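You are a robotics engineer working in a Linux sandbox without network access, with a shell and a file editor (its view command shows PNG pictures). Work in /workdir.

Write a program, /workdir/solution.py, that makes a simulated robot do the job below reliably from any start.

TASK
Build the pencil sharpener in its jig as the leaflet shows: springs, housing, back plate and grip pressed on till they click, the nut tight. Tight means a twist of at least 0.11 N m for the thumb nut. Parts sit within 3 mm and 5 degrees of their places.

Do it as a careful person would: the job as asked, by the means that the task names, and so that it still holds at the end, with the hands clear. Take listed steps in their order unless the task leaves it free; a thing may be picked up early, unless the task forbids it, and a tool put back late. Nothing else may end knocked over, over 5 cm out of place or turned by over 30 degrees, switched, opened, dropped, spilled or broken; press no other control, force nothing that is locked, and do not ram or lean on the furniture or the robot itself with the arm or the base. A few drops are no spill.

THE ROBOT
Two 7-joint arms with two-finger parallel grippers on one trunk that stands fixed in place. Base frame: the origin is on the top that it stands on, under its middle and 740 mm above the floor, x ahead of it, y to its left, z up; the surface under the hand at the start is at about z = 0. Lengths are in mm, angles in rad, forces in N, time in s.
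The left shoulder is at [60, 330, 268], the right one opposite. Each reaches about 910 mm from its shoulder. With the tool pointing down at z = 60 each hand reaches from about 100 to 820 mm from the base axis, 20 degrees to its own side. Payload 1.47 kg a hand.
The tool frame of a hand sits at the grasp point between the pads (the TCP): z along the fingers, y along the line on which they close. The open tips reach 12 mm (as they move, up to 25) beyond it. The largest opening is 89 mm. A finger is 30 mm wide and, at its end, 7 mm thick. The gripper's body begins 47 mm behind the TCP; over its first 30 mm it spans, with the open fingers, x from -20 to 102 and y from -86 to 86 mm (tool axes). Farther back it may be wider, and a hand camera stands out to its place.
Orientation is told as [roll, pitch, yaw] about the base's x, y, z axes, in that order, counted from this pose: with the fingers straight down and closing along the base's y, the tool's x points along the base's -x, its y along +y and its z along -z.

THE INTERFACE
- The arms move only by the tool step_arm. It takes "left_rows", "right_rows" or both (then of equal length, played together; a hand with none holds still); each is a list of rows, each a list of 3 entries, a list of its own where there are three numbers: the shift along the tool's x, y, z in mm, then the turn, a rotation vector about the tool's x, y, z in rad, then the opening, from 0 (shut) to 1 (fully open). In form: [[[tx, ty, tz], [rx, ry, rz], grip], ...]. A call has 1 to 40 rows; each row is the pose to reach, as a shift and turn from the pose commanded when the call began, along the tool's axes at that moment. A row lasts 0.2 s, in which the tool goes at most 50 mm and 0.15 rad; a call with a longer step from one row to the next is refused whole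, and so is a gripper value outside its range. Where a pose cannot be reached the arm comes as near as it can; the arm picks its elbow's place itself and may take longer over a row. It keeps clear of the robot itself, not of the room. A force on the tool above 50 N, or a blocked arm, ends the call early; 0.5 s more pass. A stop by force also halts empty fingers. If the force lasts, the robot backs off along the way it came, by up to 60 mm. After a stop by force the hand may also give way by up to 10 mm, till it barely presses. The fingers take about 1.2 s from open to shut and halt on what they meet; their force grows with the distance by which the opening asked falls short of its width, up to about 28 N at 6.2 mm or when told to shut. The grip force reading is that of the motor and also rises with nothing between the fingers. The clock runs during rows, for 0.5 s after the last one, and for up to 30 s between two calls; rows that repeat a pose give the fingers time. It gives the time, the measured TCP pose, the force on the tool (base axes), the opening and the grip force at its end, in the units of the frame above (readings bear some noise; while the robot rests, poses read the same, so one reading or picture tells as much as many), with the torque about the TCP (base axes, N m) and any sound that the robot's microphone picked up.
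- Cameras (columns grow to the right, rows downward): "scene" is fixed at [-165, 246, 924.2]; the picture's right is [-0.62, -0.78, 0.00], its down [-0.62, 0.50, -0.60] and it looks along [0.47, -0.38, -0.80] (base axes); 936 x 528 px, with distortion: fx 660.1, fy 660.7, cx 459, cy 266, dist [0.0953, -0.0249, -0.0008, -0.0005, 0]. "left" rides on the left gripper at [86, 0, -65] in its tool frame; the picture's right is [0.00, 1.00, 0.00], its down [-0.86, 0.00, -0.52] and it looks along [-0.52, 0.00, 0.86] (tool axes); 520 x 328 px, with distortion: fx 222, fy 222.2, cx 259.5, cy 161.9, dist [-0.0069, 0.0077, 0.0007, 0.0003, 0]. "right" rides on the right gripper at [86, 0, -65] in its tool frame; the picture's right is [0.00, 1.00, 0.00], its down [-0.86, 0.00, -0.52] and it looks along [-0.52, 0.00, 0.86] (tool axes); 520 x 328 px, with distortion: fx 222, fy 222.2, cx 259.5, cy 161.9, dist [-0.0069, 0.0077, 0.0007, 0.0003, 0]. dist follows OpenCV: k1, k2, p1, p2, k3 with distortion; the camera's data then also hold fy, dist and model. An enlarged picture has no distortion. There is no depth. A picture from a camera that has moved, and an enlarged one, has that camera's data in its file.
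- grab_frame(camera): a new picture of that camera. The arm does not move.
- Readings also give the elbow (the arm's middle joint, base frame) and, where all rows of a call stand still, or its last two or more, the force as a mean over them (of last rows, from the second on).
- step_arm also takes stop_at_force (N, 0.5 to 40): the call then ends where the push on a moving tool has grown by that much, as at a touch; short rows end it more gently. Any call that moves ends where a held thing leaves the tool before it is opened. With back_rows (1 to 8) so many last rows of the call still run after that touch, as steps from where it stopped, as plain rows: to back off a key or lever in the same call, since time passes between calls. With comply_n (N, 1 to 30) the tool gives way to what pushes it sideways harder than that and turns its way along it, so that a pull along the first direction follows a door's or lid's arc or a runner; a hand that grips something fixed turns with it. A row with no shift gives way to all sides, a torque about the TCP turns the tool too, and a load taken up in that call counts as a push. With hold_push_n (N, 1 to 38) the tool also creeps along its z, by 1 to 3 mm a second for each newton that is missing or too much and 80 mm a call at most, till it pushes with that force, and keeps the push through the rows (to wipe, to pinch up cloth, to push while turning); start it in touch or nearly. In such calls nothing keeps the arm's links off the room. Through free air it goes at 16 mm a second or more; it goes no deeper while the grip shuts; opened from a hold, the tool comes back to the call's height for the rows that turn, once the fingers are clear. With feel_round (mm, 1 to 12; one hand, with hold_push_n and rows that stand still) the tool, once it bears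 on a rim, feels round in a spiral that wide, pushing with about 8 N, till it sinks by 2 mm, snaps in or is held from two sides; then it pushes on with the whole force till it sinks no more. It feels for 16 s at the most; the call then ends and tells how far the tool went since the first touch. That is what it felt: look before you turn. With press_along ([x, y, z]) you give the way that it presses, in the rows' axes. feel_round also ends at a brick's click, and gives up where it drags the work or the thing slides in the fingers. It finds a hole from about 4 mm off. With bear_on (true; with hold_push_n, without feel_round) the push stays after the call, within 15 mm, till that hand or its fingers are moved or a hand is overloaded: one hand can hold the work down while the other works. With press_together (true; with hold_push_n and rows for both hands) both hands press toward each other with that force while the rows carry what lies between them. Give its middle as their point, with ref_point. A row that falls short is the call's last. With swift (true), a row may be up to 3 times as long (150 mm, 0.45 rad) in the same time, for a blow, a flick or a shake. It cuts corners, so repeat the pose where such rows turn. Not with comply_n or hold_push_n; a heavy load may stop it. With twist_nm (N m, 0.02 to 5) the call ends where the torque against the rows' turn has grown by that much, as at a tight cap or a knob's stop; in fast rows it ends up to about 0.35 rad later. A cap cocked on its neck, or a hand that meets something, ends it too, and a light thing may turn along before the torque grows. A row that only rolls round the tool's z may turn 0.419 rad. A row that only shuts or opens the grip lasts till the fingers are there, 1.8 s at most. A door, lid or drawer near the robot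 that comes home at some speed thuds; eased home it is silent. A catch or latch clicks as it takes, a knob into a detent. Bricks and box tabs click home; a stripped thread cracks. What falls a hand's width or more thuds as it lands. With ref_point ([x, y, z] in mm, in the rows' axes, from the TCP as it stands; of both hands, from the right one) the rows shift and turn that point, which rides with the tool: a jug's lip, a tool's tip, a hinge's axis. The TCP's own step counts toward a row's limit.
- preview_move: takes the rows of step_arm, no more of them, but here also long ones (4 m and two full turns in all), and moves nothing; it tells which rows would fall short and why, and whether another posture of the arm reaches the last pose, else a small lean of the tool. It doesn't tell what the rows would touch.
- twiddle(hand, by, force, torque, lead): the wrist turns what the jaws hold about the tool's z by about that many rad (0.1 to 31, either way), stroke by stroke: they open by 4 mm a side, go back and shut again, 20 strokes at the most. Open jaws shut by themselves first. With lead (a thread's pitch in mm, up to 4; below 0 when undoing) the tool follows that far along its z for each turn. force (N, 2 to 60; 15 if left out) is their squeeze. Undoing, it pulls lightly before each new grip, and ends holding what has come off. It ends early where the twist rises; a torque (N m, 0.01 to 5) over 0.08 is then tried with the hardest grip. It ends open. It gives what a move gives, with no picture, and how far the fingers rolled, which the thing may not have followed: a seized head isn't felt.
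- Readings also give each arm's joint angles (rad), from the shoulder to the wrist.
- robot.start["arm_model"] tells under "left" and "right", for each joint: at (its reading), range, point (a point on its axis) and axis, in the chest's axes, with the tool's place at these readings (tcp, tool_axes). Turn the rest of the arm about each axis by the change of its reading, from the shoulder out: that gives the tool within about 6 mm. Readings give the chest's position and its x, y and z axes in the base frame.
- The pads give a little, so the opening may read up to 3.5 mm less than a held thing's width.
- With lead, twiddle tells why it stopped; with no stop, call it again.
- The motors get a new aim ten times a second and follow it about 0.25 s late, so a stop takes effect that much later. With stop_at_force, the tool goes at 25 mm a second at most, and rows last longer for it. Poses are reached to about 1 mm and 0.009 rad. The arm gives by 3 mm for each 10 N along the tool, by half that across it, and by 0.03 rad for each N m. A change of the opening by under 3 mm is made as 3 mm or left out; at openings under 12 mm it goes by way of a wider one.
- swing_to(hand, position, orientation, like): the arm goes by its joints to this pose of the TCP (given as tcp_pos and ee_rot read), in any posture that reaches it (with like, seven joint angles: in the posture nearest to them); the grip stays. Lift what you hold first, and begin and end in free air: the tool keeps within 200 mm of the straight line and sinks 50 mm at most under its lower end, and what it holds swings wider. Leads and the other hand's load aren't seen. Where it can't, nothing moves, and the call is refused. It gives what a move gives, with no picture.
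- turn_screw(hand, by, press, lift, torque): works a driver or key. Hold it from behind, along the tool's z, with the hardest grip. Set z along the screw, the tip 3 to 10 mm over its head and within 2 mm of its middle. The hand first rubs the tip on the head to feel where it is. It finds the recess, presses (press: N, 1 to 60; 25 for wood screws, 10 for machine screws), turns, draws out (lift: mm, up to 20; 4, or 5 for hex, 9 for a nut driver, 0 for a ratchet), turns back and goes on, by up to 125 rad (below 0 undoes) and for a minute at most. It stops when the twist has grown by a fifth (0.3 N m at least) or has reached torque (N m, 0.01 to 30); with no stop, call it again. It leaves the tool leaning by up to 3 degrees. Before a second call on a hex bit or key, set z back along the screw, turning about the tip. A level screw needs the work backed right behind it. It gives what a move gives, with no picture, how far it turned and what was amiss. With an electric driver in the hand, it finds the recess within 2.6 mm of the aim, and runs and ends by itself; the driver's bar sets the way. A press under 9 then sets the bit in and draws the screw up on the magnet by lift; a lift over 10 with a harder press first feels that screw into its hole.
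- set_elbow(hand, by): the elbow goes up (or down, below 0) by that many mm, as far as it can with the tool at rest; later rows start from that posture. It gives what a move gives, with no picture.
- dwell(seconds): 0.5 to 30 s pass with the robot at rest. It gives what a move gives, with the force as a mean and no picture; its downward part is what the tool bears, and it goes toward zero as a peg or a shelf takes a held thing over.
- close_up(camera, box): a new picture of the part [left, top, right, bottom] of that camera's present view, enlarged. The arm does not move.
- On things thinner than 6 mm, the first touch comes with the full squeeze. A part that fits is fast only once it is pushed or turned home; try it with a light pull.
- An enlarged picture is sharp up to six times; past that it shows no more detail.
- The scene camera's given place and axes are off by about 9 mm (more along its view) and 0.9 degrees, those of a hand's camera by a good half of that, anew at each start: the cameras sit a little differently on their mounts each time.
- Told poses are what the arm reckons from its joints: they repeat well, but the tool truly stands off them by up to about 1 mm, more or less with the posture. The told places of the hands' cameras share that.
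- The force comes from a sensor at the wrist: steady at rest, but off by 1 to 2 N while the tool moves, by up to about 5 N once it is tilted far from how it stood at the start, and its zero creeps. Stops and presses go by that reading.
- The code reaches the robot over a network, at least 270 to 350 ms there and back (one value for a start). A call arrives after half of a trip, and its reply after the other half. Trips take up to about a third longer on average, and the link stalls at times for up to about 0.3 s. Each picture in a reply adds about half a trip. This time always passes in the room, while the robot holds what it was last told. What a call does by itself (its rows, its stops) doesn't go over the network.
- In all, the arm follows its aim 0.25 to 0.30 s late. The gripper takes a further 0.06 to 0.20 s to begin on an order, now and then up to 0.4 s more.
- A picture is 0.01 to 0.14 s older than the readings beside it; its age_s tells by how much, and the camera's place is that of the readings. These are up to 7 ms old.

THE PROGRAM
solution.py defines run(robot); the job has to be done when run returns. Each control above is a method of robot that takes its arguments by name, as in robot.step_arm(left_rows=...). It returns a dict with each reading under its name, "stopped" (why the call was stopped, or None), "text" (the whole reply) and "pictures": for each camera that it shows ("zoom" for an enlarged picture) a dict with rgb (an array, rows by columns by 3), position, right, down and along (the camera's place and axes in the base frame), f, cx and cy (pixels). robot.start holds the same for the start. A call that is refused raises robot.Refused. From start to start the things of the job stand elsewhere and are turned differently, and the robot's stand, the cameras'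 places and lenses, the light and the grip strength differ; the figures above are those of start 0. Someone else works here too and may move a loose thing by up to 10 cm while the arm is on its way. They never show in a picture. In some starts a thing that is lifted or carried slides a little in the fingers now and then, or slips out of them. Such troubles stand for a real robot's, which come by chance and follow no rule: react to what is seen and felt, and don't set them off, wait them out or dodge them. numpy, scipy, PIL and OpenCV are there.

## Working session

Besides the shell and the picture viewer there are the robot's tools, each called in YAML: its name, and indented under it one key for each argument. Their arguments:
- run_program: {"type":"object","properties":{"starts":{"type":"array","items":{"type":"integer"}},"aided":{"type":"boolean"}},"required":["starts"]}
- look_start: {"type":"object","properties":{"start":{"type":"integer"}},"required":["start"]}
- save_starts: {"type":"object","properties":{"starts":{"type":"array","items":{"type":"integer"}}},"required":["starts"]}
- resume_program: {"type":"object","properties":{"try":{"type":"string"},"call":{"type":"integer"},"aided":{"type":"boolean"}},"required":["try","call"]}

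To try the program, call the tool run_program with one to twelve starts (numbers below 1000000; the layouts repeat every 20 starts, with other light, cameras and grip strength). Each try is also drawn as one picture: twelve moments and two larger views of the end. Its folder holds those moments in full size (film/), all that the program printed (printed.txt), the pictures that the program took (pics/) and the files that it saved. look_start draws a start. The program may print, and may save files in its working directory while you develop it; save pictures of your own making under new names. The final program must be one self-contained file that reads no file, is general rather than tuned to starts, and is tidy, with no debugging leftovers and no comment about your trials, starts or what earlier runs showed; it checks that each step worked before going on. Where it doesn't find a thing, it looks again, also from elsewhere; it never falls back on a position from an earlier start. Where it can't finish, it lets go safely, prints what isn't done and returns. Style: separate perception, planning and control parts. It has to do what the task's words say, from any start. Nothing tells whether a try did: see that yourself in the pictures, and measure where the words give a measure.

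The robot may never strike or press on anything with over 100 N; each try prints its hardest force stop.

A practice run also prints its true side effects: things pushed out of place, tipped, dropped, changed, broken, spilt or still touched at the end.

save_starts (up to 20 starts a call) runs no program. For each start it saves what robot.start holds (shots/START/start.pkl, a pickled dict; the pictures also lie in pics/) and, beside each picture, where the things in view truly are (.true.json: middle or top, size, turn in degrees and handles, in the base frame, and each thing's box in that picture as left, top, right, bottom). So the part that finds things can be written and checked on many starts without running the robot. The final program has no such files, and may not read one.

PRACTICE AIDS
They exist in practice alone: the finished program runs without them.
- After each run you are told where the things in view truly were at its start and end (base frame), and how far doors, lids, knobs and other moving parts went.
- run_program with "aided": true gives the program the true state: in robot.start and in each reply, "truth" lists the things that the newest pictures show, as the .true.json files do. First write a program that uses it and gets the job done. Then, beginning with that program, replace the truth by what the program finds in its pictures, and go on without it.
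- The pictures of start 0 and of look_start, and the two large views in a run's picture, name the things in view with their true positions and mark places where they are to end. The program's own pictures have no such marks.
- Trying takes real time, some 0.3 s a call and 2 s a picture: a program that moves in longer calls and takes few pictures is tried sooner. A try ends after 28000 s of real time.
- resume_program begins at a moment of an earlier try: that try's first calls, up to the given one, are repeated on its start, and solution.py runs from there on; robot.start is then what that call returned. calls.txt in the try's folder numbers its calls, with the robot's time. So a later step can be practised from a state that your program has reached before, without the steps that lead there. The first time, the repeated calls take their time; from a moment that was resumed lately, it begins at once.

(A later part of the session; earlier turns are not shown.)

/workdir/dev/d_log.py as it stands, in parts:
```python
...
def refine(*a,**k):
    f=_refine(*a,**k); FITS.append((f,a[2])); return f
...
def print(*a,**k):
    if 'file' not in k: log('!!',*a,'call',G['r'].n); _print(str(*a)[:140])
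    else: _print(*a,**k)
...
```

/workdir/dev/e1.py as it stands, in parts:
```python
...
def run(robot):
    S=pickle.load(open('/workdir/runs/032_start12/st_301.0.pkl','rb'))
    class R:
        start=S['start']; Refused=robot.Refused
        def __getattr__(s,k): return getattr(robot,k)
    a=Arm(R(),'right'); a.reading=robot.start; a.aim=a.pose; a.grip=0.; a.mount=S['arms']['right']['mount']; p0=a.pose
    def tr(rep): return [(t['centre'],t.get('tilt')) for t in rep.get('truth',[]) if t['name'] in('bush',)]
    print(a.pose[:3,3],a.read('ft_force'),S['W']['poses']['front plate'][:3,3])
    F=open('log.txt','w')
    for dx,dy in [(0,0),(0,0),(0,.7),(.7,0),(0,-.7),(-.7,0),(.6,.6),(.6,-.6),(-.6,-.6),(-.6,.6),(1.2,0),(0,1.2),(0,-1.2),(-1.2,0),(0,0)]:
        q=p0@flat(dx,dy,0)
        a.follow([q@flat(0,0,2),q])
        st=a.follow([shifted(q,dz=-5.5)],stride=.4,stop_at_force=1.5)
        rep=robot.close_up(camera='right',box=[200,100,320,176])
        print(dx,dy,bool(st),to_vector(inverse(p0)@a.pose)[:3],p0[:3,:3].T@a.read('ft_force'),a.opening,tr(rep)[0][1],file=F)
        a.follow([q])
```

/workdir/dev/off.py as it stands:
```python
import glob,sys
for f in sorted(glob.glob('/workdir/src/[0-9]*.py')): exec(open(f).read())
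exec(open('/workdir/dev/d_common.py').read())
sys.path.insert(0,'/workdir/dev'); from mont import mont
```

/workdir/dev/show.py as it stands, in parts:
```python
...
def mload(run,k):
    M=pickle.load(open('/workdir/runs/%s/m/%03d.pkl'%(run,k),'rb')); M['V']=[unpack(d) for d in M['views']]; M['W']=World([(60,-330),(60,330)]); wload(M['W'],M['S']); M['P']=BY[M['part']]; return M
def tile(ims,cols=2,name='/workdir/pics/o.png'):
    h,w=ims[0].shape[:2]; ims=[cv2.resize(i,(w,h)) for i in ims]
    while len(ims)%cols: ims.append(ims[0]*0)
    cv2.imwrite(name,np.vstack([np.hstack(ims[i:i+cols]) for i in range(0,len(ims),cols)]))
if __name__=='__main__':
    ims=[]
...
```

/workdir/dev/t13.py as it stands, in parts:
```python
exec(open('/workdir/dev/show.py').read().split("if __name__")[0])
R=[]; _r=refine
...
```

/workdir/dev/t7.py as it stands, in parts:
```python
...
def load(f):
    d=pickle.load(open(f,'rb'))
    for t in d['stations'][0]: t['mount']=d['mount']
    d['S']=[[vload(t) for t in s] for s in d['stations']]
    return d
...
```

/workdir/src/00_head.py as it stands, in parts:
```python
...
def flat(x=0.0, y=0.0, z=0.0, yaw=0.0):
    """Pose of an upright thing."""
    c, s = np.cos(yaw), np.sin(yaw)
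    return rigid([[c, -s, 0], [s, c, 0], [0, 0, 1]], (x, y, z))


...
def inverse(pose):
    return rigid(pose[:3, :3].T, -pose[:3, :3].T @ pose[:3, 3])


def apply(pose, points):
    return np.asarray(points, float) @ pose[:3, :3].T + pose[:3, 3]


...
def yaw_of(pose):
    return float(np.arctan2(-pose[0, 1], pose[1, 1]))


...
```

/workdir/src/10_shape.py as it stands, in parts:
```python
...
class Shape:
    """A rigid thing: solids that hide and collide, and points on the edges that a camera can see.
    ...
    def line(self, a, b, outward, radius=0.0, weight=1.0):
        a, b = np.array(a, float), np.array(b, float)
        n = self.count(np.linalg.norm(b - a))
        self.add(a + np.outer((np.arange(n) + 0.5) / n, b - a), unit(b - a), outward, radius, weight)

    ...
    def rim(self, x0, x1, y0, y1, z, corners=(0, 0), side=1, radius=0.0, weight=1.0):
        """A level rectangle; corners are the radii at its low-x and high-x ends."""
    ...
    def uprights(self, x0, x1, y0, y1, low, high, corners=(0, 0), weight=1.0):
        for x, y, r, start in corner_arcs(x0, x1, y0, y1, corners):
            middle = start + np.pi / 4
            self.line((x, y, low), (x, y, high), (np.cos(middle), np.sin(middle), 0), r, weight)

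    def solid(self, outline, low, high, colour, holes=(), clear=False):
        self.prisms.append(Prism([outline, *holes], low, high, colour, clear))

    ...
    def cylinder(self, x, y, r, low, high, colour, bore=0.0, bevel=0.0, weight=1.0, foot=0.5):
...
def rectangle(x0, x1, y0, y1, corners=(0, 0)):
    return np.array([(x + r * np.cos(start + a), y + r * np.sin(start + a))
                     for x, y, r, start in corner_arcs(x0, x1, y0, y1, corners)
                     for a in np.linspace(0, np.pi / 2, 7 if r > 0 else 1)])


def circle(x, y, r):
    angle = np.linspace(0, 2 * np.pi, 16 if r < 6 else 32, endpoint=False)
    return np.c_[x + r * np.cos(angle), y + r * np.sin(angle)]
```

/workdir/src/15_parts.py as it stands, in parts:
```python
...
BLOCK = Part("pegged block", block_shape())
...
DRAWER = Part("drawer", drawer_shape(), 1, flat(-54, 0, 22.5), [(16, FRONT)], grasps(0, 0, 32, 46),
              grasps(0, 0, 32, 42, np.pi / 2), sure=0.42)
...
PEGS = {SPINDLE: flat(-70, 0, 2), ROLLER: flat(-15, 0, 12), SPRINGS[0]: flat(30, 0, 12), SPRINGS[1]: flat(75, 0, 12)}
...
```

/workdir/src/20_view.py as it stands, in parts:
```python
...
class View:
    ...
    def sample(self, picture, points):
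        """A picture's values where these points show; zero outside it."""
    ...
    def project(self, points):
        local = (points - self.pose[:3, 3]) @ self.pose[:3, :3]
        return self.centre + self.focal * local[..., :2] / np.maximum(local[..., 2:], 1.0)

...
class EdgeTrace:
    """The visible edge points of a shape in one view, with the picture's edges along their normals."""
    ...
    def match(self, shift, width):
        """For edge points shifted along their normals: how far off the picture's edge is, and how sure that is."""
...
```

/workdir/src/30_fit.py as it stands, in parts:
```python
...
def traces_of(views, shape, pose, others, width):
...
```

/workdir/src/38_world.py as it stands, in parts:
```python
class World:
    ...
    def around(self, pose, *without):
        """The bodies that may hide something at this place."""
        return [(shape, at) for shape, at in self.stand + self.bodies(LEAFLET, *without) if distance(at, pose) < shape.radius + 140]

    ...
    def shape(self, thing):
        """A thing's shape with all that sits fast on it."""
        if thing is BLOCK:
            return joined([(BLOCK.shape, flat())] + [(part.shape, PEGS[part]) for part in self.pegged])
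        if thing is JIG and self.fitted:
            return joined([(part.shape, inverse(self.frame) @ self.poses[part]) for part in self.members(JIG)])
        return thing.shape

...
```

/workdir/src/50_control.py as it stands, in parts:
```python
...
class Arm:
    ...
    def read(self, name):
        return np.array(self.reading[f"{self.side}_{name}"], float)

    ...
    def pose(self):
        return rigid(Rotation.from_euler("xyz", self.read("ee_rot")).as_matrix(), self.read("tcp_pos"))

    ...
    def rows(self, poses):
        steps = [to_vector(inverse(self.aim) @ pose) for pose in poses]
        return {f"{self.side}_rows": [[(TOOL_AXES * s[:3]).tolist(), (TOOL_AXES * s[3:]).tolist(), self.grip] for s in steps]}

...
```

View /workdir/pics/o.png

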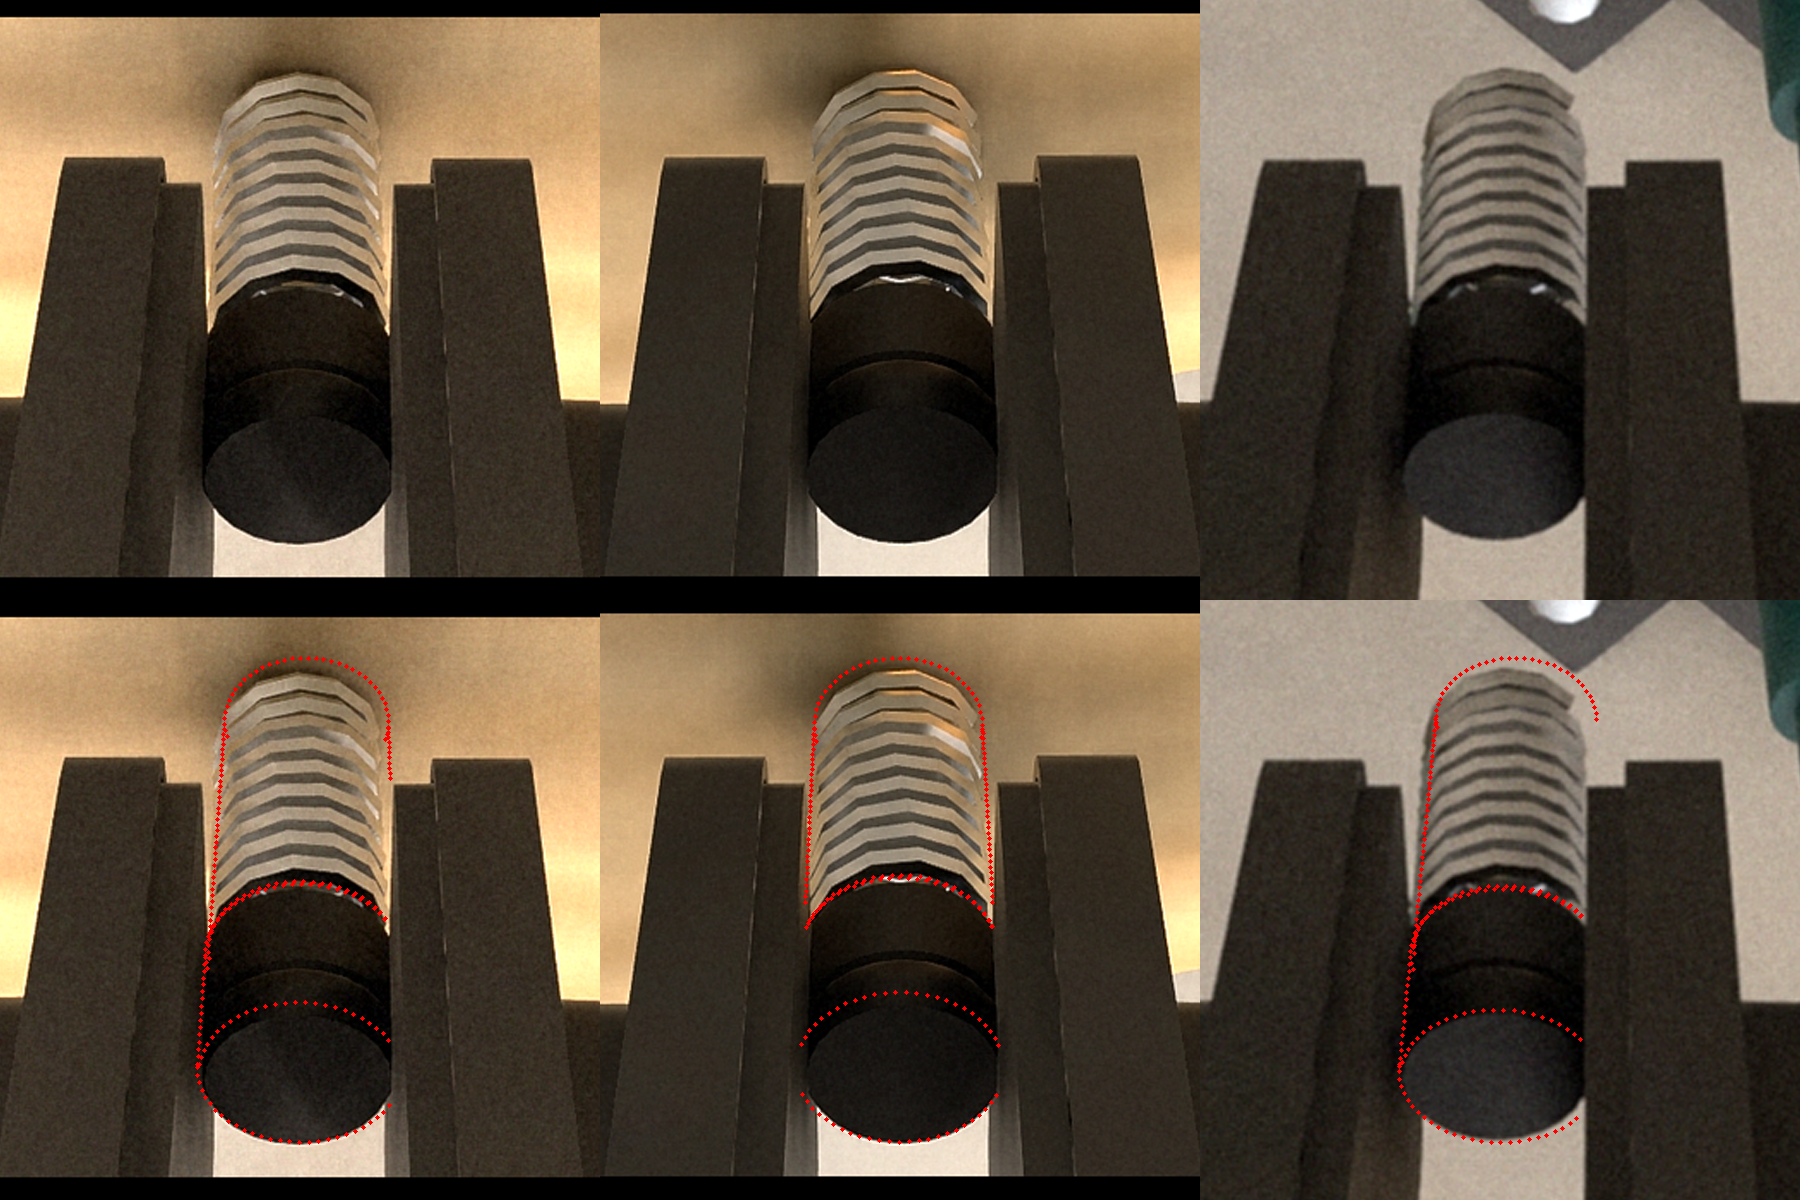

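```bash
cd /workdir && cat > dev/t14.py <<'E'
exec(open('/workdir/dev/show.py').read().split("if __name__")[0])
def sp(rc,top):
    s=Shape(.4); s.cylinder(0,0,rc,22,top,'black',foot=0); return s
ims=[]
for run,k in [('032_start1',44),('032_start12',38),('032_start6',42),('032_start1',54),('032_start12',48),('032_start6',52)]:
    M=mload(run,k); v=M['V'][-1]; P=M['P']; W=M['W']
    p0=W.poses[BLOCK]@PEGS[P]; p0=flat(*p0[:3,3],yaw_of(v.hand))
    best=max(((refine([v],sp(rc,29),p0,(1,1,.01,1e-4,1e-4,1e-4),widths=(.6,.3,.15,.1),width=.08),rc) for rc in (4.8,4.9,5,5.1,5.2,5.3,5.4)),key=lambda a:a[0].score)
    print(run,k,best[1],'%.2f'%best[0].score,pv(inverse(p0)@best[0].pose), pv(inverse(v.hand)@best[0].pose))
    p=best[0].pose; z=np.arange(-3,32,.05); a=np.radians(np.arange(-90,90,1))
    pts=np.stack([-5*np.cos(a)[None]+0*z[:,None],5*np.sin(a)[None]+0*z[:,None],z[:,None]+0*a[None]],-1)
    im=np.clip(v.sample(v.rgb,apply(p,pts))[::-1,:,::-1]*2.,0,255).astype(np.uint8).copy()
    for zz in range(0,31,2):
        y=int((32-zz)/.05); cv2.line(im,(0,y),(12,y),(0,0,255),1); cv2.putText(im,str(zz),(14,y+4),0,.4,(0,0,255))
    ims.append(im)
tile(ims,6)
E
python dev/t14.py
```

```text
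032_start1 44 4.9 0.63 [0.07 0.68 -0.00 | -0.000 0.000 0.000] [0.47 0.45 -44.64 | 0.004 0.000 -0.000]
032_start12 38 4.9 0.71 [-0.00 0.50 0.00 | -0.000 0.000 -0.000] [-0.11 0.14 -45.45 | 0.002 0.000 -0.000]
032_start6 42 5 0.57 [0.75 0.33 0.00 | -0.000 0.000 -0.000] [1.30 0.16 -45.43 | -0.005 0.001 0.000]
032_start1 54 4.9 0.66 [0.82 0.67 0.00 | -0.000 0.000 -0.000] [0.92 0.23 -44.70 | 0.001 -0.001 0.000]
032_start12 48 4.9 0.72 [-0.09 0.49 0.00 | -0.000 0.000 -0.000] [0.55 0.07 -44.78 | -0.001 -0.001 -0.000]
032_start6 52 5 0.54 [0.46 0.64 0.00 | -0.000 0.000 -0.000] [0.40 0.21 -45.28 | -0.003 0.001 0.000]
```

View /workdir/pics/o.png

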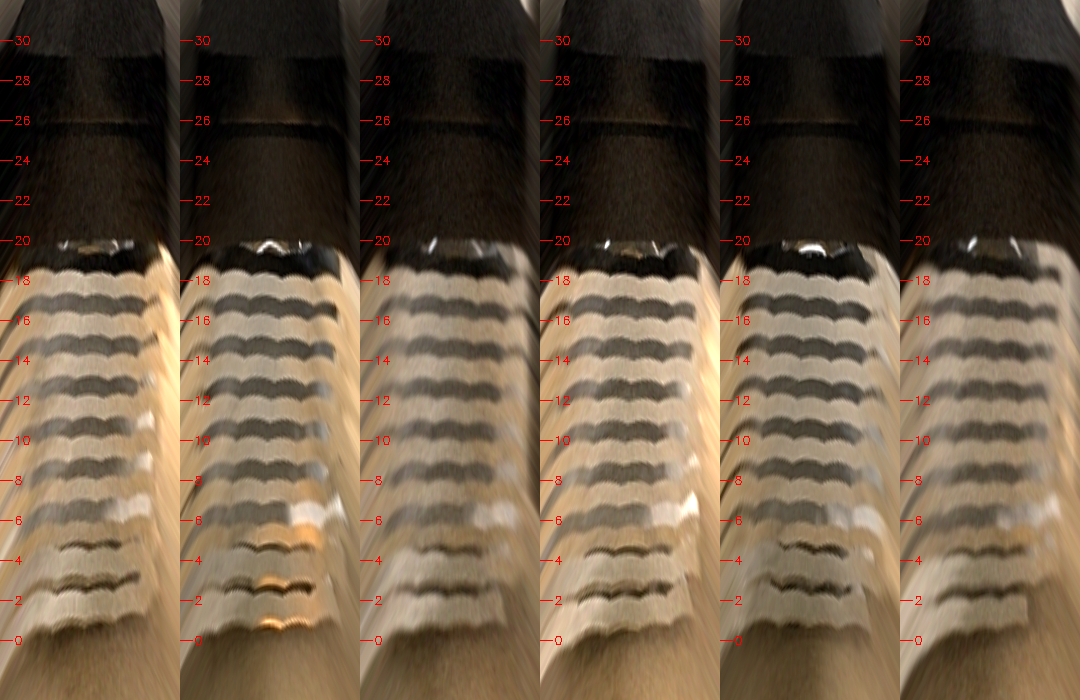

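```bash
cd /workdir && cat > dev/t14.py <<'E'
exec(open('/workdir/dev/show.py').read().split("if __name__")[0])
ims=[]
for run,k in [('032_start6',76),('032_start6',77),('032_start6',82),('032_start12',82),('032_start1',75),('032_start6',84)]:
    try: M=mload(run,k)
    except Exception as e: print(e); continue
    v=M['V'][-1]; P=M['P']; print(run,k,M['name'],P.name)
    px=v.project(apply(M['pose'],P.shape.corners)); c=(px.min(0)+px.max(0))/2; r=(px.max(0)-px.min(0)).max()*.58
    A=np.array([[300/r,0,300-c[0]*300/r],[0,300/r,300-c[1]*300/r]])
    im=cv2.warpAffine(np.clip(v.rgb[:,:,::-1]*1.2,0,255).astype(np.uint8),A,(600,600),flags=cv2.INTER_CUBIC)
    tr=EdgeTrace(v,P.shape,M['pose'],[],1.)
    for p in (tr.pixels@A[:,:2].T+A[:,2])[::3]: cv2.circle(im,(int(p[0]),int(p[1])),1,(0,0,255),-1)
    ims.append(im)
tile(ims,3)
E
python dev/t14.py
```

```text
032_start6 76 locate drawer
032_start6 77 locate_held drawer
032_start6 82 locate_held drawer
032_start12 82 locate_held drawer
032_start1 75 locate_held drawer
032_start6 84 locate_jig jig
```

View /workdir/pics/o.png

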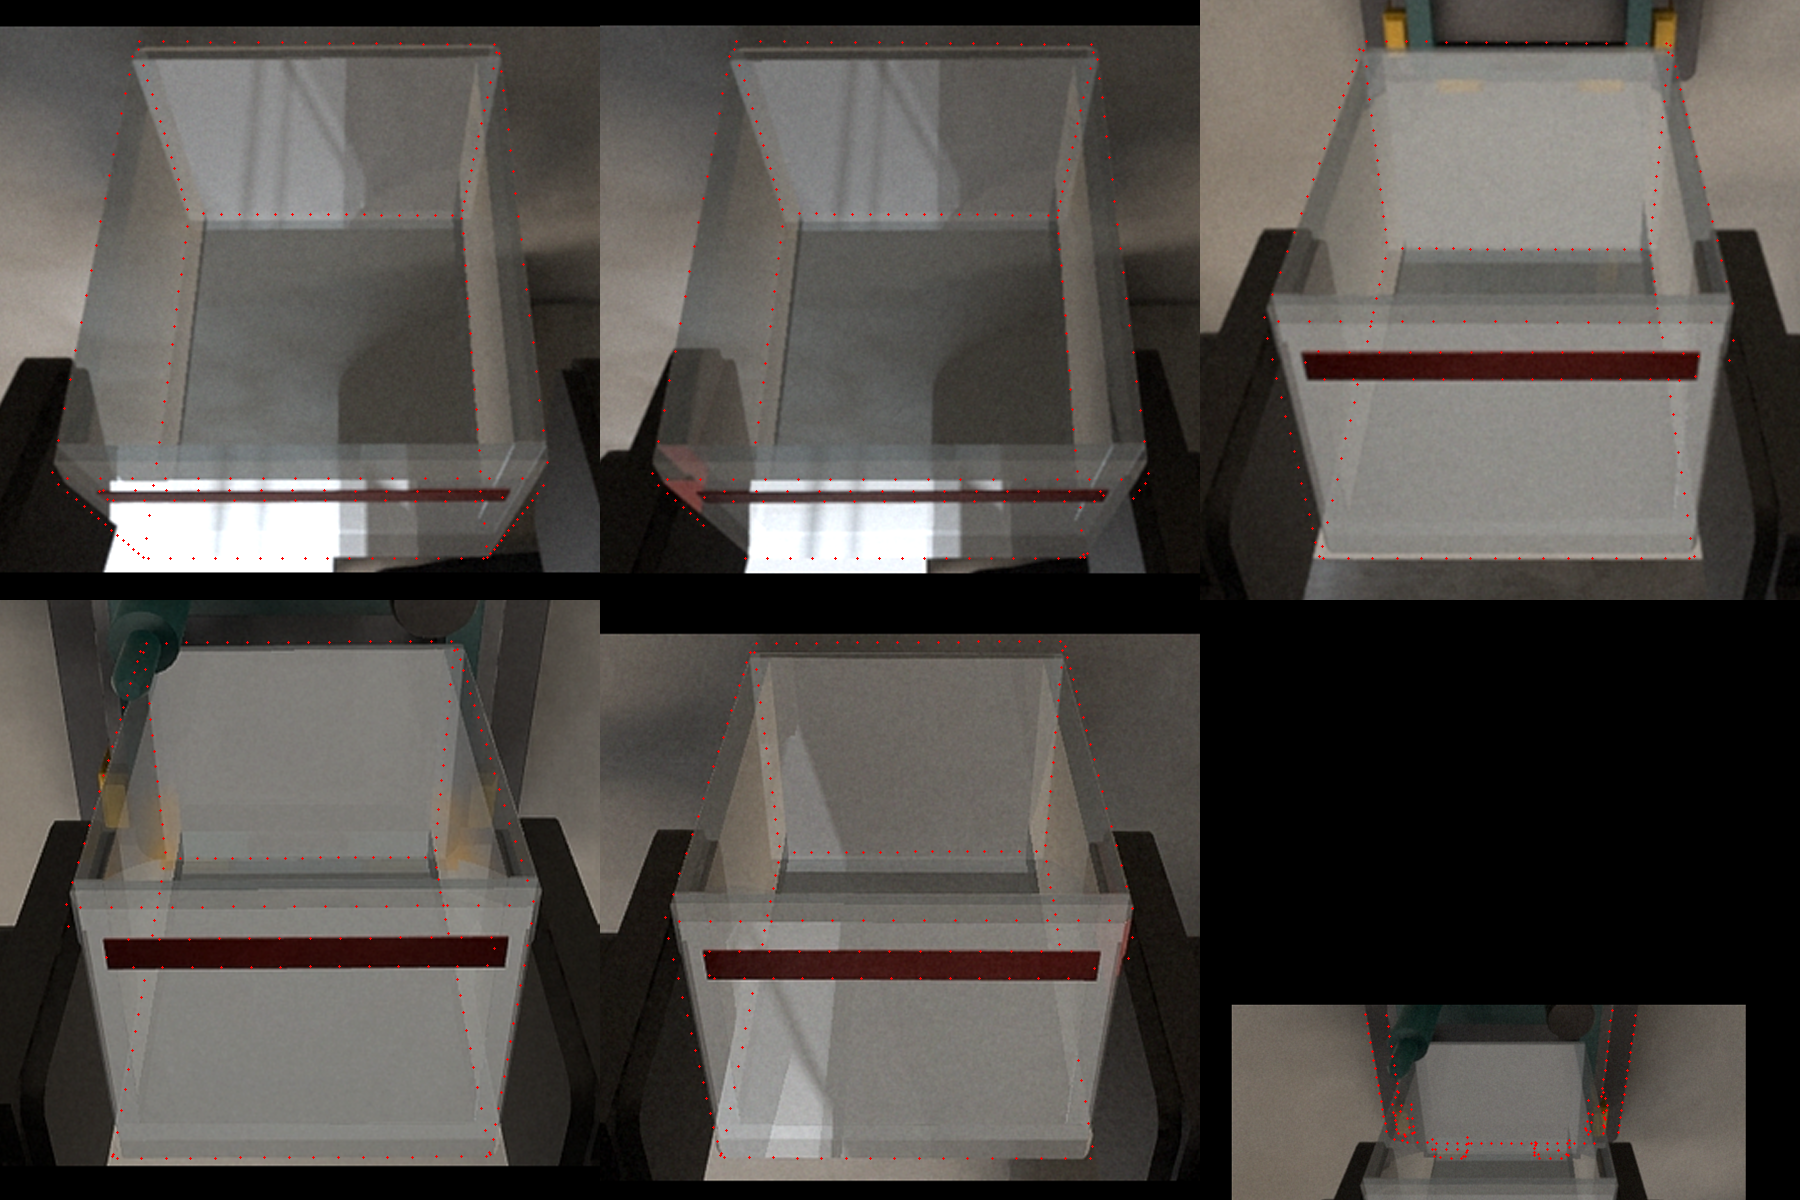

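```bash
cd /workdir && cat > dev/t14.py <<'E'
exec(open('/workdir/dev/show.py').read().split("if __name__")[0])
ims=[]
st=Shape(.5); st.solid(rectangle(12.6, 16.7, -19.7, 19.7), 54, 54.1, "red"); st.rim(12.6, 16.7, -19.7, 19.7, 54.1)
def rect(v,p,f,a,b):
    U,V=np.meshgrid(np.arange(*a,.1),np.arange(*b,.1)[::-1]); im=np.clip(v.sample(v.rgb,apply(p,f(U,V)))[:,:,::-1]*1.5,0,255).astype(np.uint8).copy()
    for u in range(int(a[0]),int(a[1])):
        x=int((u-a[0])*10); cv2.line(im,(x,0),(x,14 if u%5==0 else 6),(0,0,255)); 
        if u%5==0: cv2.putText(im,str(u),(x-8,26),0,.4,(0,0,255))
    for w in range(int(b[0]),int(b[1])):
        y=int((b[1]-w)*10)-1; cv2.line(im,(0,y),(14 if w%5==0 else 6,y),(0,0,255))
        if w%5==0: cv2.putText(im,str(w),(16,y+4),0,.4,(0,0,255))
    return im
for run,k in [('032_start1',74),('032_start6',82),('032_start12',82)]:
    M=mload(run,k); v=M['V'][-1]; P=M['P']; print(M['name'],[t for t in M['truth'] if 'drawer' in t['name']])
    f=refine([v],st,M['pose'],(1,1,.3,1e-3,1e-3,.02),widths=(.8,.4,.2,.1)); print(f.score,pv(inverse(M['pose'])@f.pose)); p=f.pose
    ims.append(rect(v,p,lambda U,V:np.dstack([21+0*U,U,V]),(-30,30),(-3,57)))
    ims.append(rect(v,p,lambda U,V:np.dstack([V,U,54+0*U]),(-30,30),(-30,30)))
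tile(ims[::2]+ims[1::2],3)
E
python dev/t14.py
```

```text
locate [{'name': 'clear drawer', 'centre': [129.0, 44.0, 27.0], 'size': [46.0, 42.0, 54.0], 'yaw': -103.0, 'tilt': 0, 'foot_top_z': [0.0, 54.0]}]
0.9326976381831764 [0.82 0.35 0.69 | -0.000 0.000 -0.005]
locate_held [{'name': 'clear drawer', 'centre': [192.0, -171.0, 127.0], 'size': [46.0, 42.0, 54.0], 'yaw': -90.0, 'tilt': 0, 'foot_top_z': [100.0, 154.0]}]
0.9235677395425916 [0.57 -0.01 0.43 | 0.000 0.000 0.004]
locate_held [{'name': 'clear drawer', 'centre': [193.0, -171.0, 68.0], 'size': [46.0, 42.0, 54.0], 'yaw': -89.0, 'tilt': 0, 'foot_top_z': [41.0, 95.0]}]
0.7910670336514247 [0.35 0.03 0.31 | -0.000 0.000 0.000]
```

View /workdir/pics/o.png

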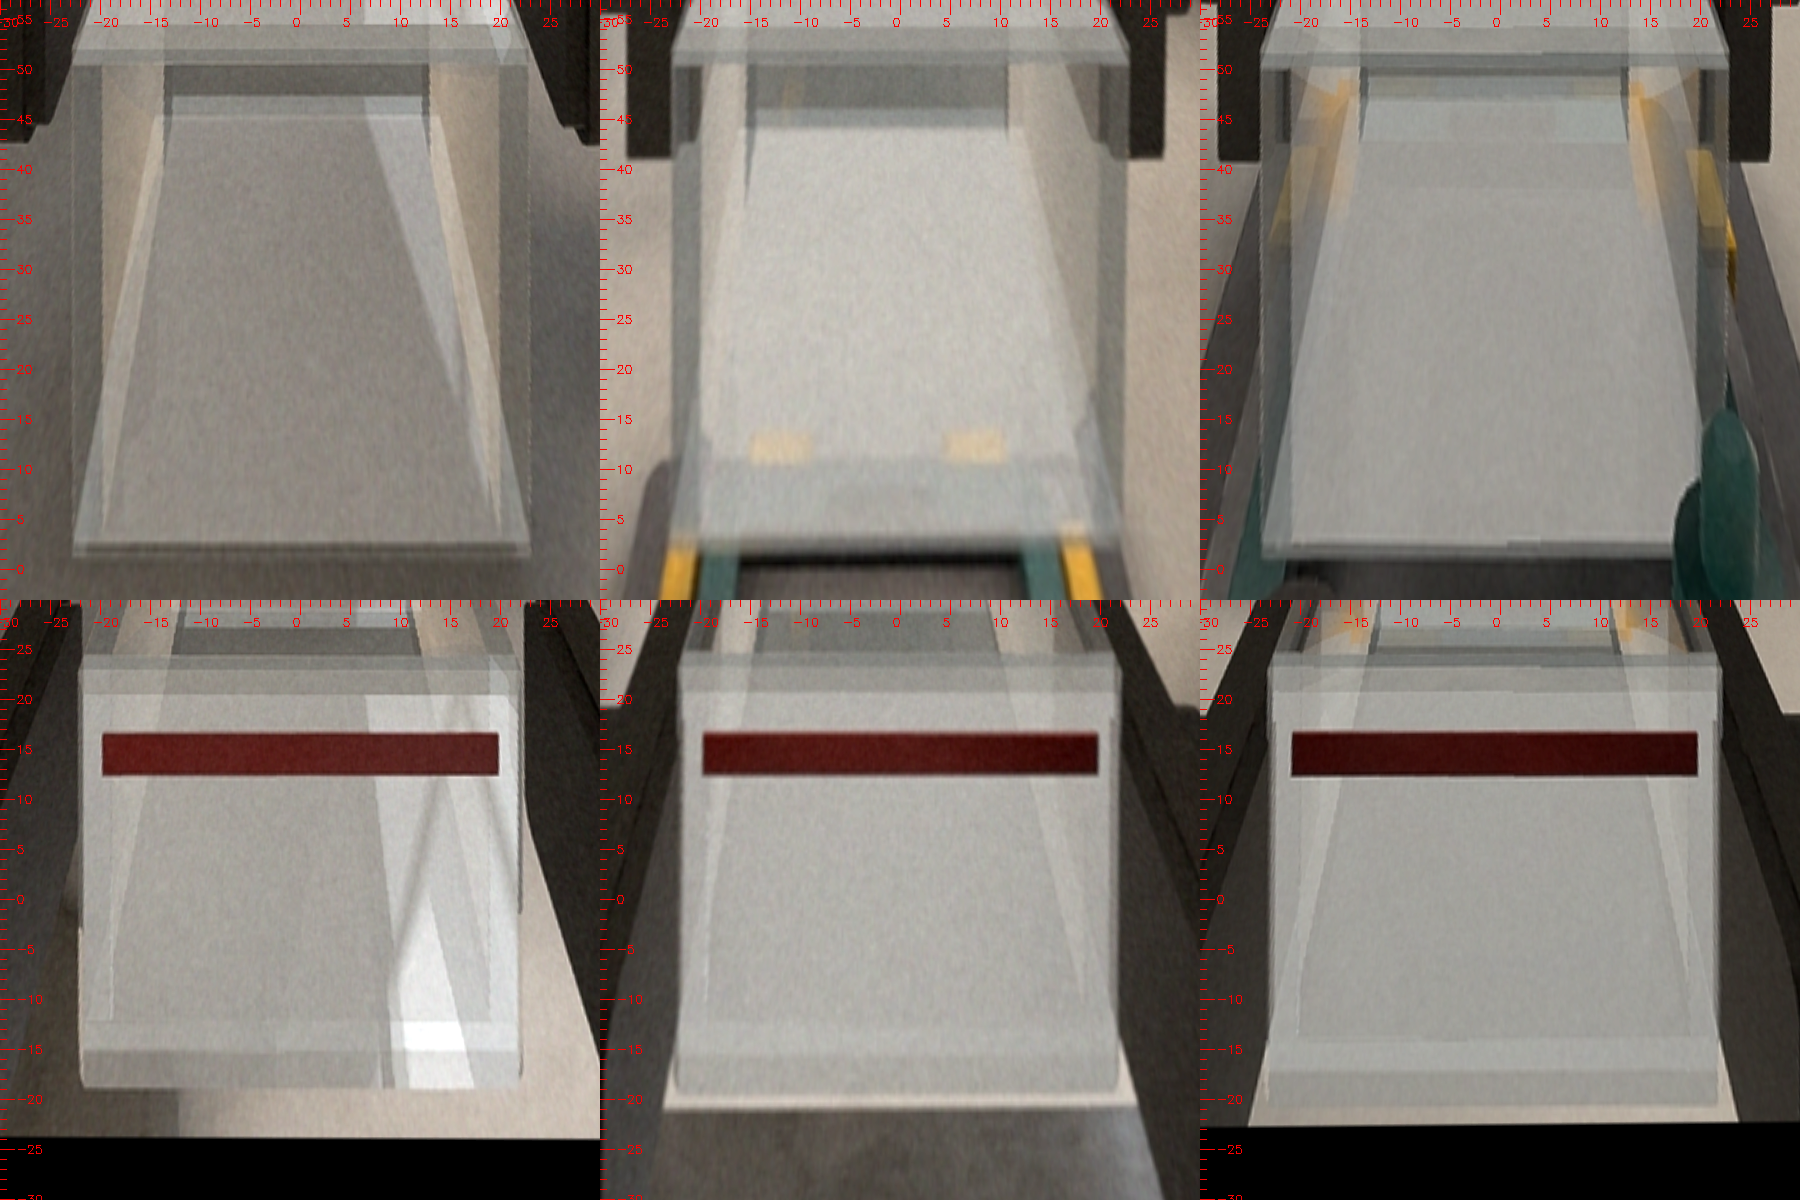

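```bash
cd /workdir && cat > dev/t14.py <<'E'
exec(open('/workdir/dev/show.py').read().split("if __name__")[0])
def ds(sz=54.3,s0=12.8,s1=16.8,sh=19.8):
    shape = Shape(1.0); N=[]
    def n(name): N.extend([name]*(len(shape.rows)-len(N)))
    shape.solid(rectangle(-21,21,-23,23),0,54,'clear',clear=True)
    shape.rim(-21,21,-23,23,52); n('rim52'); shape.rim(-20,20,-22,22,54); n('rim54'); shape.rim(-21,21,-23,23,2); n('rim2'); shape.rim(-20,20,-22,22,0); n('rim0')
    shape.uprights(-21,21,-23,23,2,52); n('up'); shape.uprights(-18,21,-20,20,3,51); n('upin'); shape.rim(-18,21,-20,20,3); n('rim3'); shape.rim(-18,21,-20,20,51); n('rim51')
    shape.rim(s0,s1,-sh,sh,sz,weight=3); n('stripe')
    return shape,N
shape,N=ds(); lab=np.concatenate([[i]*len(r) for i,r in enumerate(shape.rows)])
acc={i:[] for i in range(len(N))}
for run in ['032_start1','032_start6','032_start12']:
  for f in sorted(glob.glob(f'runs/{run}/m/*.pkl')):
    k=int(f[-7:-4]); M=pickle.load(open(f,'rb'))
    if M['part']!='drawer': continue
    M=mload(run,k); V=M['V'][-1:]; oth=M['W'].around(M['pose'],DRAWER)
    fit=refine(V,shape,M['pose'],(1,1,.5,.01,.01,.02),oth,(.8,.4,.2,.2))
    print(run,k,M['name'],'%.2f'%fit.score,pv(inverse(M['pose'])@fit.pose))
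    for t in traces_of(V,shape,fit.pose,oth,.25):
        miss,sure,q=t.match(np.zeros(len(t.index)),max(1,.3*t.scale))
        for i in acc:
            m=lab[t.index]==i
            if m.sum()>3: acc[i].append((q[m].mean(),(miss[m]*sure[m]).sum()/(sure[m].sum()+1e-6)/t.scale))
for i,a in acc.items():
    if a: r=shape.rows[i]; a=np.array(a); print(N[i],r[:,:3].mean(0).round(1),len(a),'q %.2f off %.2f'%(a[:,0].mean(),np.average(a[:,1],weights=a[:,0]+1e-6)))
E
python dev/t14.py
```

```text
032_start1 73 locate 0.44 [1.27 -0.34 -0.38 | 0.001 -0.024 0.005]
032_start1 74 locate 0.45 [0.33 0.47 0.45 | 0.002 0.005 -0.005]
032_start1 75 locate_held 0.46 [-1.45 0.59 0.64 | 0.009 0.033 -0.015]
032_start6 75 locate 0.45 [-0.12 -0.29 0.15 | 0.002 0.007 0.013]
032_start6 76 locate 0.43 [0.58 -0.04 -0.01 | 0.003 0.001 0.008]
032_start6 77 locate_held 0.44 [0.40 -0.09 0.06 | -0.000 0.005 0.008]
032_start6 78 locate_held 0.45 [0.30 -0.11 0.03 | -0.001 0.005 0.007]
032_start6 79 locate 0.44 [1.07 -0.40 0.18 | 0.001 -0.014 0.003]
032_start6 80 locate 0.42 [0.20 -0.30 0.43 | 0.002 0.007 0.008]
032_start6 81 locate_held 0.45 [-0.63 -0.72 0.98 | -0.005 0.028 0.008]
032_start6 82 locate_held 0.45 [-0.12 -0.47 0.43 | -0.007 0.011 0.014]
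032_start6 83 locate_held 0.45 [1.15 -0.34 -0.76 | -0.006 -0.027 0.010]
032_start6 86 locate_fitted 0.42 [1.03 -0.37 0.93 | 0.001 -0.006 0.002]
032_start6 87 seated 0.42 [1.03 -0.37 0.93 | 0.001 -0.006 0.002]
032_start12 78 locate 0.43 [1.01 -0.43 0.57 | -0.001 -0.010 0.007]
032_start12 79 locate 0.47 [0.43 -0.40 0.69 | -0.000 0.006 0.005]
032_start12 80 locate_held 0.49 [0.61 -0.70 1.23 | -0.002 0.012 0.008]
032_start12 81 locate_held 0.48 [0.76 -0.68 1.45 | -0.003 0.014 0.005]
032_start12 82 locate_held 0.46 [1.13 -0.77 1.53 | -0.004 0.010 0.004]
032_start12 85 locate_fitted 0.42 [0.46 -0.35 1.00 | -0.000 0.003 0.003]
032_start12 86 seated 0.42 [0.46 -0.35 1.00 | -0.000 0.003 0.003]
rim52 [  0. -23.  52.] 21 q 0.61 off 0.04
rim52 [ 0. 23. 52.] 21 q 0.45 off -0.09
rim52 [-21.   0.  52.] 21 q 0.06 off 0.14
rim52 [21.  0. 52.] 21 q 0.41 off -0.07
rim54 [  0. -22.  54.] 21 q 0.47 off -0.03
rim54 [ 0. 22. 54.] 21 q 0.67 off -0.01
rim54 [-20.   0.  54.] 21 q 0.23 off -0.08
rim54 [20.  0. 54.] 21 q 0.17 off -0.24
rim2 [  0. -23.   2.] 17 q 0.51 off -0.11
rim2 [ 0. 23.  2.] 21 q 0.59 off 0.08
rim2 [-21.   0.   2.] 21 q 0.46 off 0.06
rim2 [21.  0.  2.] 17 q 0.73 off 0.01
rim0 [  0. -22.   0.] 21 q 0.11 off 0.09
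rim0 [ 0. 22.  0.] 21 q 0.05 off -0.03
rim0 [-20.   0.   0.] 21 q 0.41 off 0.04
rim0 [20.  0.  0.] 17 q 0.73 off 0.08
up [21. 23. 27.] 21 q 0.57 off 0.02
up [-21.  23.  27.] 21 q 0.07 off -0.00
up [-21. -23.  27.] 21 q 0.08 off -0.22
up [ 21. -23.  27.] 21 q 0.58 off 0.02
upin [21. 20. 27.] 21 q 0.66 off -0.01
upin [-18.  20.  27.] 21 q 0.16 off -0.09
upin [-18. -20.  27.] 21 q 0.07 off 0.10
upin [ 21. -20.  27.] 21 q 0.76 off -0.02
rim3 [  1.5 -20.    3. ] 21 q 0.46 off 0.00
rim3 [ 1.5 20.   3. ] 21 q 0.39 off -0.07
rim3 [-18.   0.   3.] 21 q 0.38 off -0.08
rim3 [21.  0.  3.] 17 q 0.43 off -0.17
rim51 [  1.5 -20.   51. ] 21 q 0.13 off 0.02
rim51 [ 1.5 20.  51. ] 21 q 0.12 off -0.02
rim51 [-18.   0.  51.] 21 q 0.09 off -0.13
rim51 [21.  0. 51.] 21 q 0.31 off 0.00
stripe [ 14.8 -19.8  54.3] 21 q 0.92 off -0.08
stripe [14.8 19.8 54.3] 21 q 0.91 off 0.06
stripe [12.8  0.  54.3] 21 q 0.88 off 0.13
stripe [16.8  0.  54.3] 21 q 0.93 off -0.08
```

```bash
cd /workdir && cat > dev/t14.py <<'E'
exec(open('/workdir/dev/show.py').read().split("if __name__")[0])
def ds(sz=54.3,s0=12.8,s1=16.8,sh=19.8):
    shape = Shape(1.0)
    shape.solid(rectangle(-21,21,-23,23),0,54,'clear',clear=True)
    for z,inset,w in ((2,0,1),(52,0,.7),(54,1,.7)): shape.rim(inset-21,21-inset,inset-23,23-inset,z,weight=w)
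    shape.uprights(-21,21,-23,23,2,52,weight=.6)
    for y in (-20,20): shape.line((21,y,3),(21,y,51),(1,0,0))
    for x in (-20,20): shape.line((x,-22,0),(x,22,0),(np.sign(x),0,0))
    if sz: shape.rim(s0,s1,-sh,sh,sz,weight=2)
    return shape
D=[]
for run in ['032_start1','032_start6','032_start12']:
  for f in sorted(glob.glob(f'runs/{run}/m/*.pkl')):
    k=int(f[-7:-4]); M=pickle.load(open(f,'rb'))
    if M['part']!='drawer' or M['name']=='seated': continue
    M=mload(run,k); V=M['V'][-1:]; oth=M['W'].around(M['pose'],DRAWER)
    z=M['start']
    fit=refine(V,ds(0),z,(1,1,.15,.003,.003,.02),oth,(.8,.4,.2,.2))
    D.append((V,fit.pose,oth)); out=[]
    for x in (12.8,16.8):
        s=Shape(1.); s.solid(rectangle(-21,21,-23,23),0,54,'clear',clear=True); s.line((x,-19,54.1),(x,19,54.1),(0,0,1)); 
        out.append(x+(inverse(fit.pose)@refine(V,s,fit.pose,(1.5,1e-3,1e-3,1e-4,1e-4,1e-4),(),(1,.6,.3,.2)).pose)[0,3])
    cam=apply(inverse(fit.pose),V[0].pose[:3,3])
    print(run,k,M['name'],'%.2f'%fit.score,pv(inverse(z)@fit.pose),np.round(out,2),'cam slope %.2f'%((cam[0]-15)/(cam[2]-54)))
E
python dev/t14.py
```

```text
032_start1 73 locate 0.44 [-0.18 -1.04 -0.11 | 0.001 -0.004 0.008] [12.07 16.26] cam slope 0.66
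032_start1 74 locate 0.53 [-0.12 -0.71 0.05 | 0.003 0.005 0.006] [12.25 16.52] cam slope 1.11
032_start1 75 locate_held 0.54 [0.07 1.25 0.25 | 0.002 0.006 -0.008] [12.24 16.52] cam slope 1.11
032_start6 75 locate 0.49 [1.08 -0.01 -0.01 | 0.003 0.008 0.004] [12.3  16.48] cam slope 1.22
032_start6 76 locate 0.37 [-0.08 -0.14 0.11 | -0.002 0.004 -0.013] [11.98 16.72] cam slope 4.21
032_start6 77 locate_held 0.39 [0.48 -0.34 0.09 | -0.002 -0.003 -0.005] [11.91 16.88] cam slope 4.31
032_start6 78 locate_held 0.37 [-0.38 -0.06 0.29 | 0.001 0.004 0.005] [13.57 18.49] cam slope 4.32
032_start6 79 locate 0.27 [-0.05 -0.06 0.06 | 0.000 -0.005 0.025] [12.07 16.19] cam slope 0.68
032_start6 80 locate 0.47 [0.09 -0.12 0.23 | 0.002 0.008 0.008] [12.17 16.39] cam slope 1.16
032_start6 81 locate_held 0.52 [-0.04 -0.38 0.42 | 0.001 0.006 0.006] [12.42 16.61] cam slope 1.18
032_start6 82 locate_held 0.46 [0.08 -0.53 0.48 | -0.003 0.009 0.002] [12.4 16.7] cam slope 1.23
032_start6 83 locate_held 0.49 [-0.07 -0.40 0.05 | -0.006 0.007 0.010] [12.25 16.48] cam slope 1.20
032_start6 86 locate_fitted 0.39 [0.59 -0.79 0.26 | 0.002 0.000 0.010] [12.09 16.23] cam slope 0.68
032_start12 78 locate 0.48 [0.51 0.15 0.00 | -0.002 -0.002 -0.046] [12.09 16.22] cam slope 0.61
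032_start12 79 locate 0.53 [0.55 -0.39 0.41 | -0.000 0.007 0.007] [12.35 16.59] cam slope 1.03
032_start12 80 locate_held 0.56 [0.03 -0.30 0.28 | -0.001 0.007 0.004] [12.36 16.57] cam slope 1.03
032_start12 81 locate_held 0.57 [0.35 -0.68 0.61 | -0.002 0.011 0.008] [12.12 16.34] cam slope 1.03
032_start12 82 locate_held 0.49 [0.77 -0.72 1.18 | -0.003 0.013 0.005] [12.15 16.44] cam slope 1.04
032_start12 85 locate_fitted 0.43 [0.03 -0.80 0.35 | 0.001 0.008 0.002] [12.11 16.26] cam slope 0.61
```

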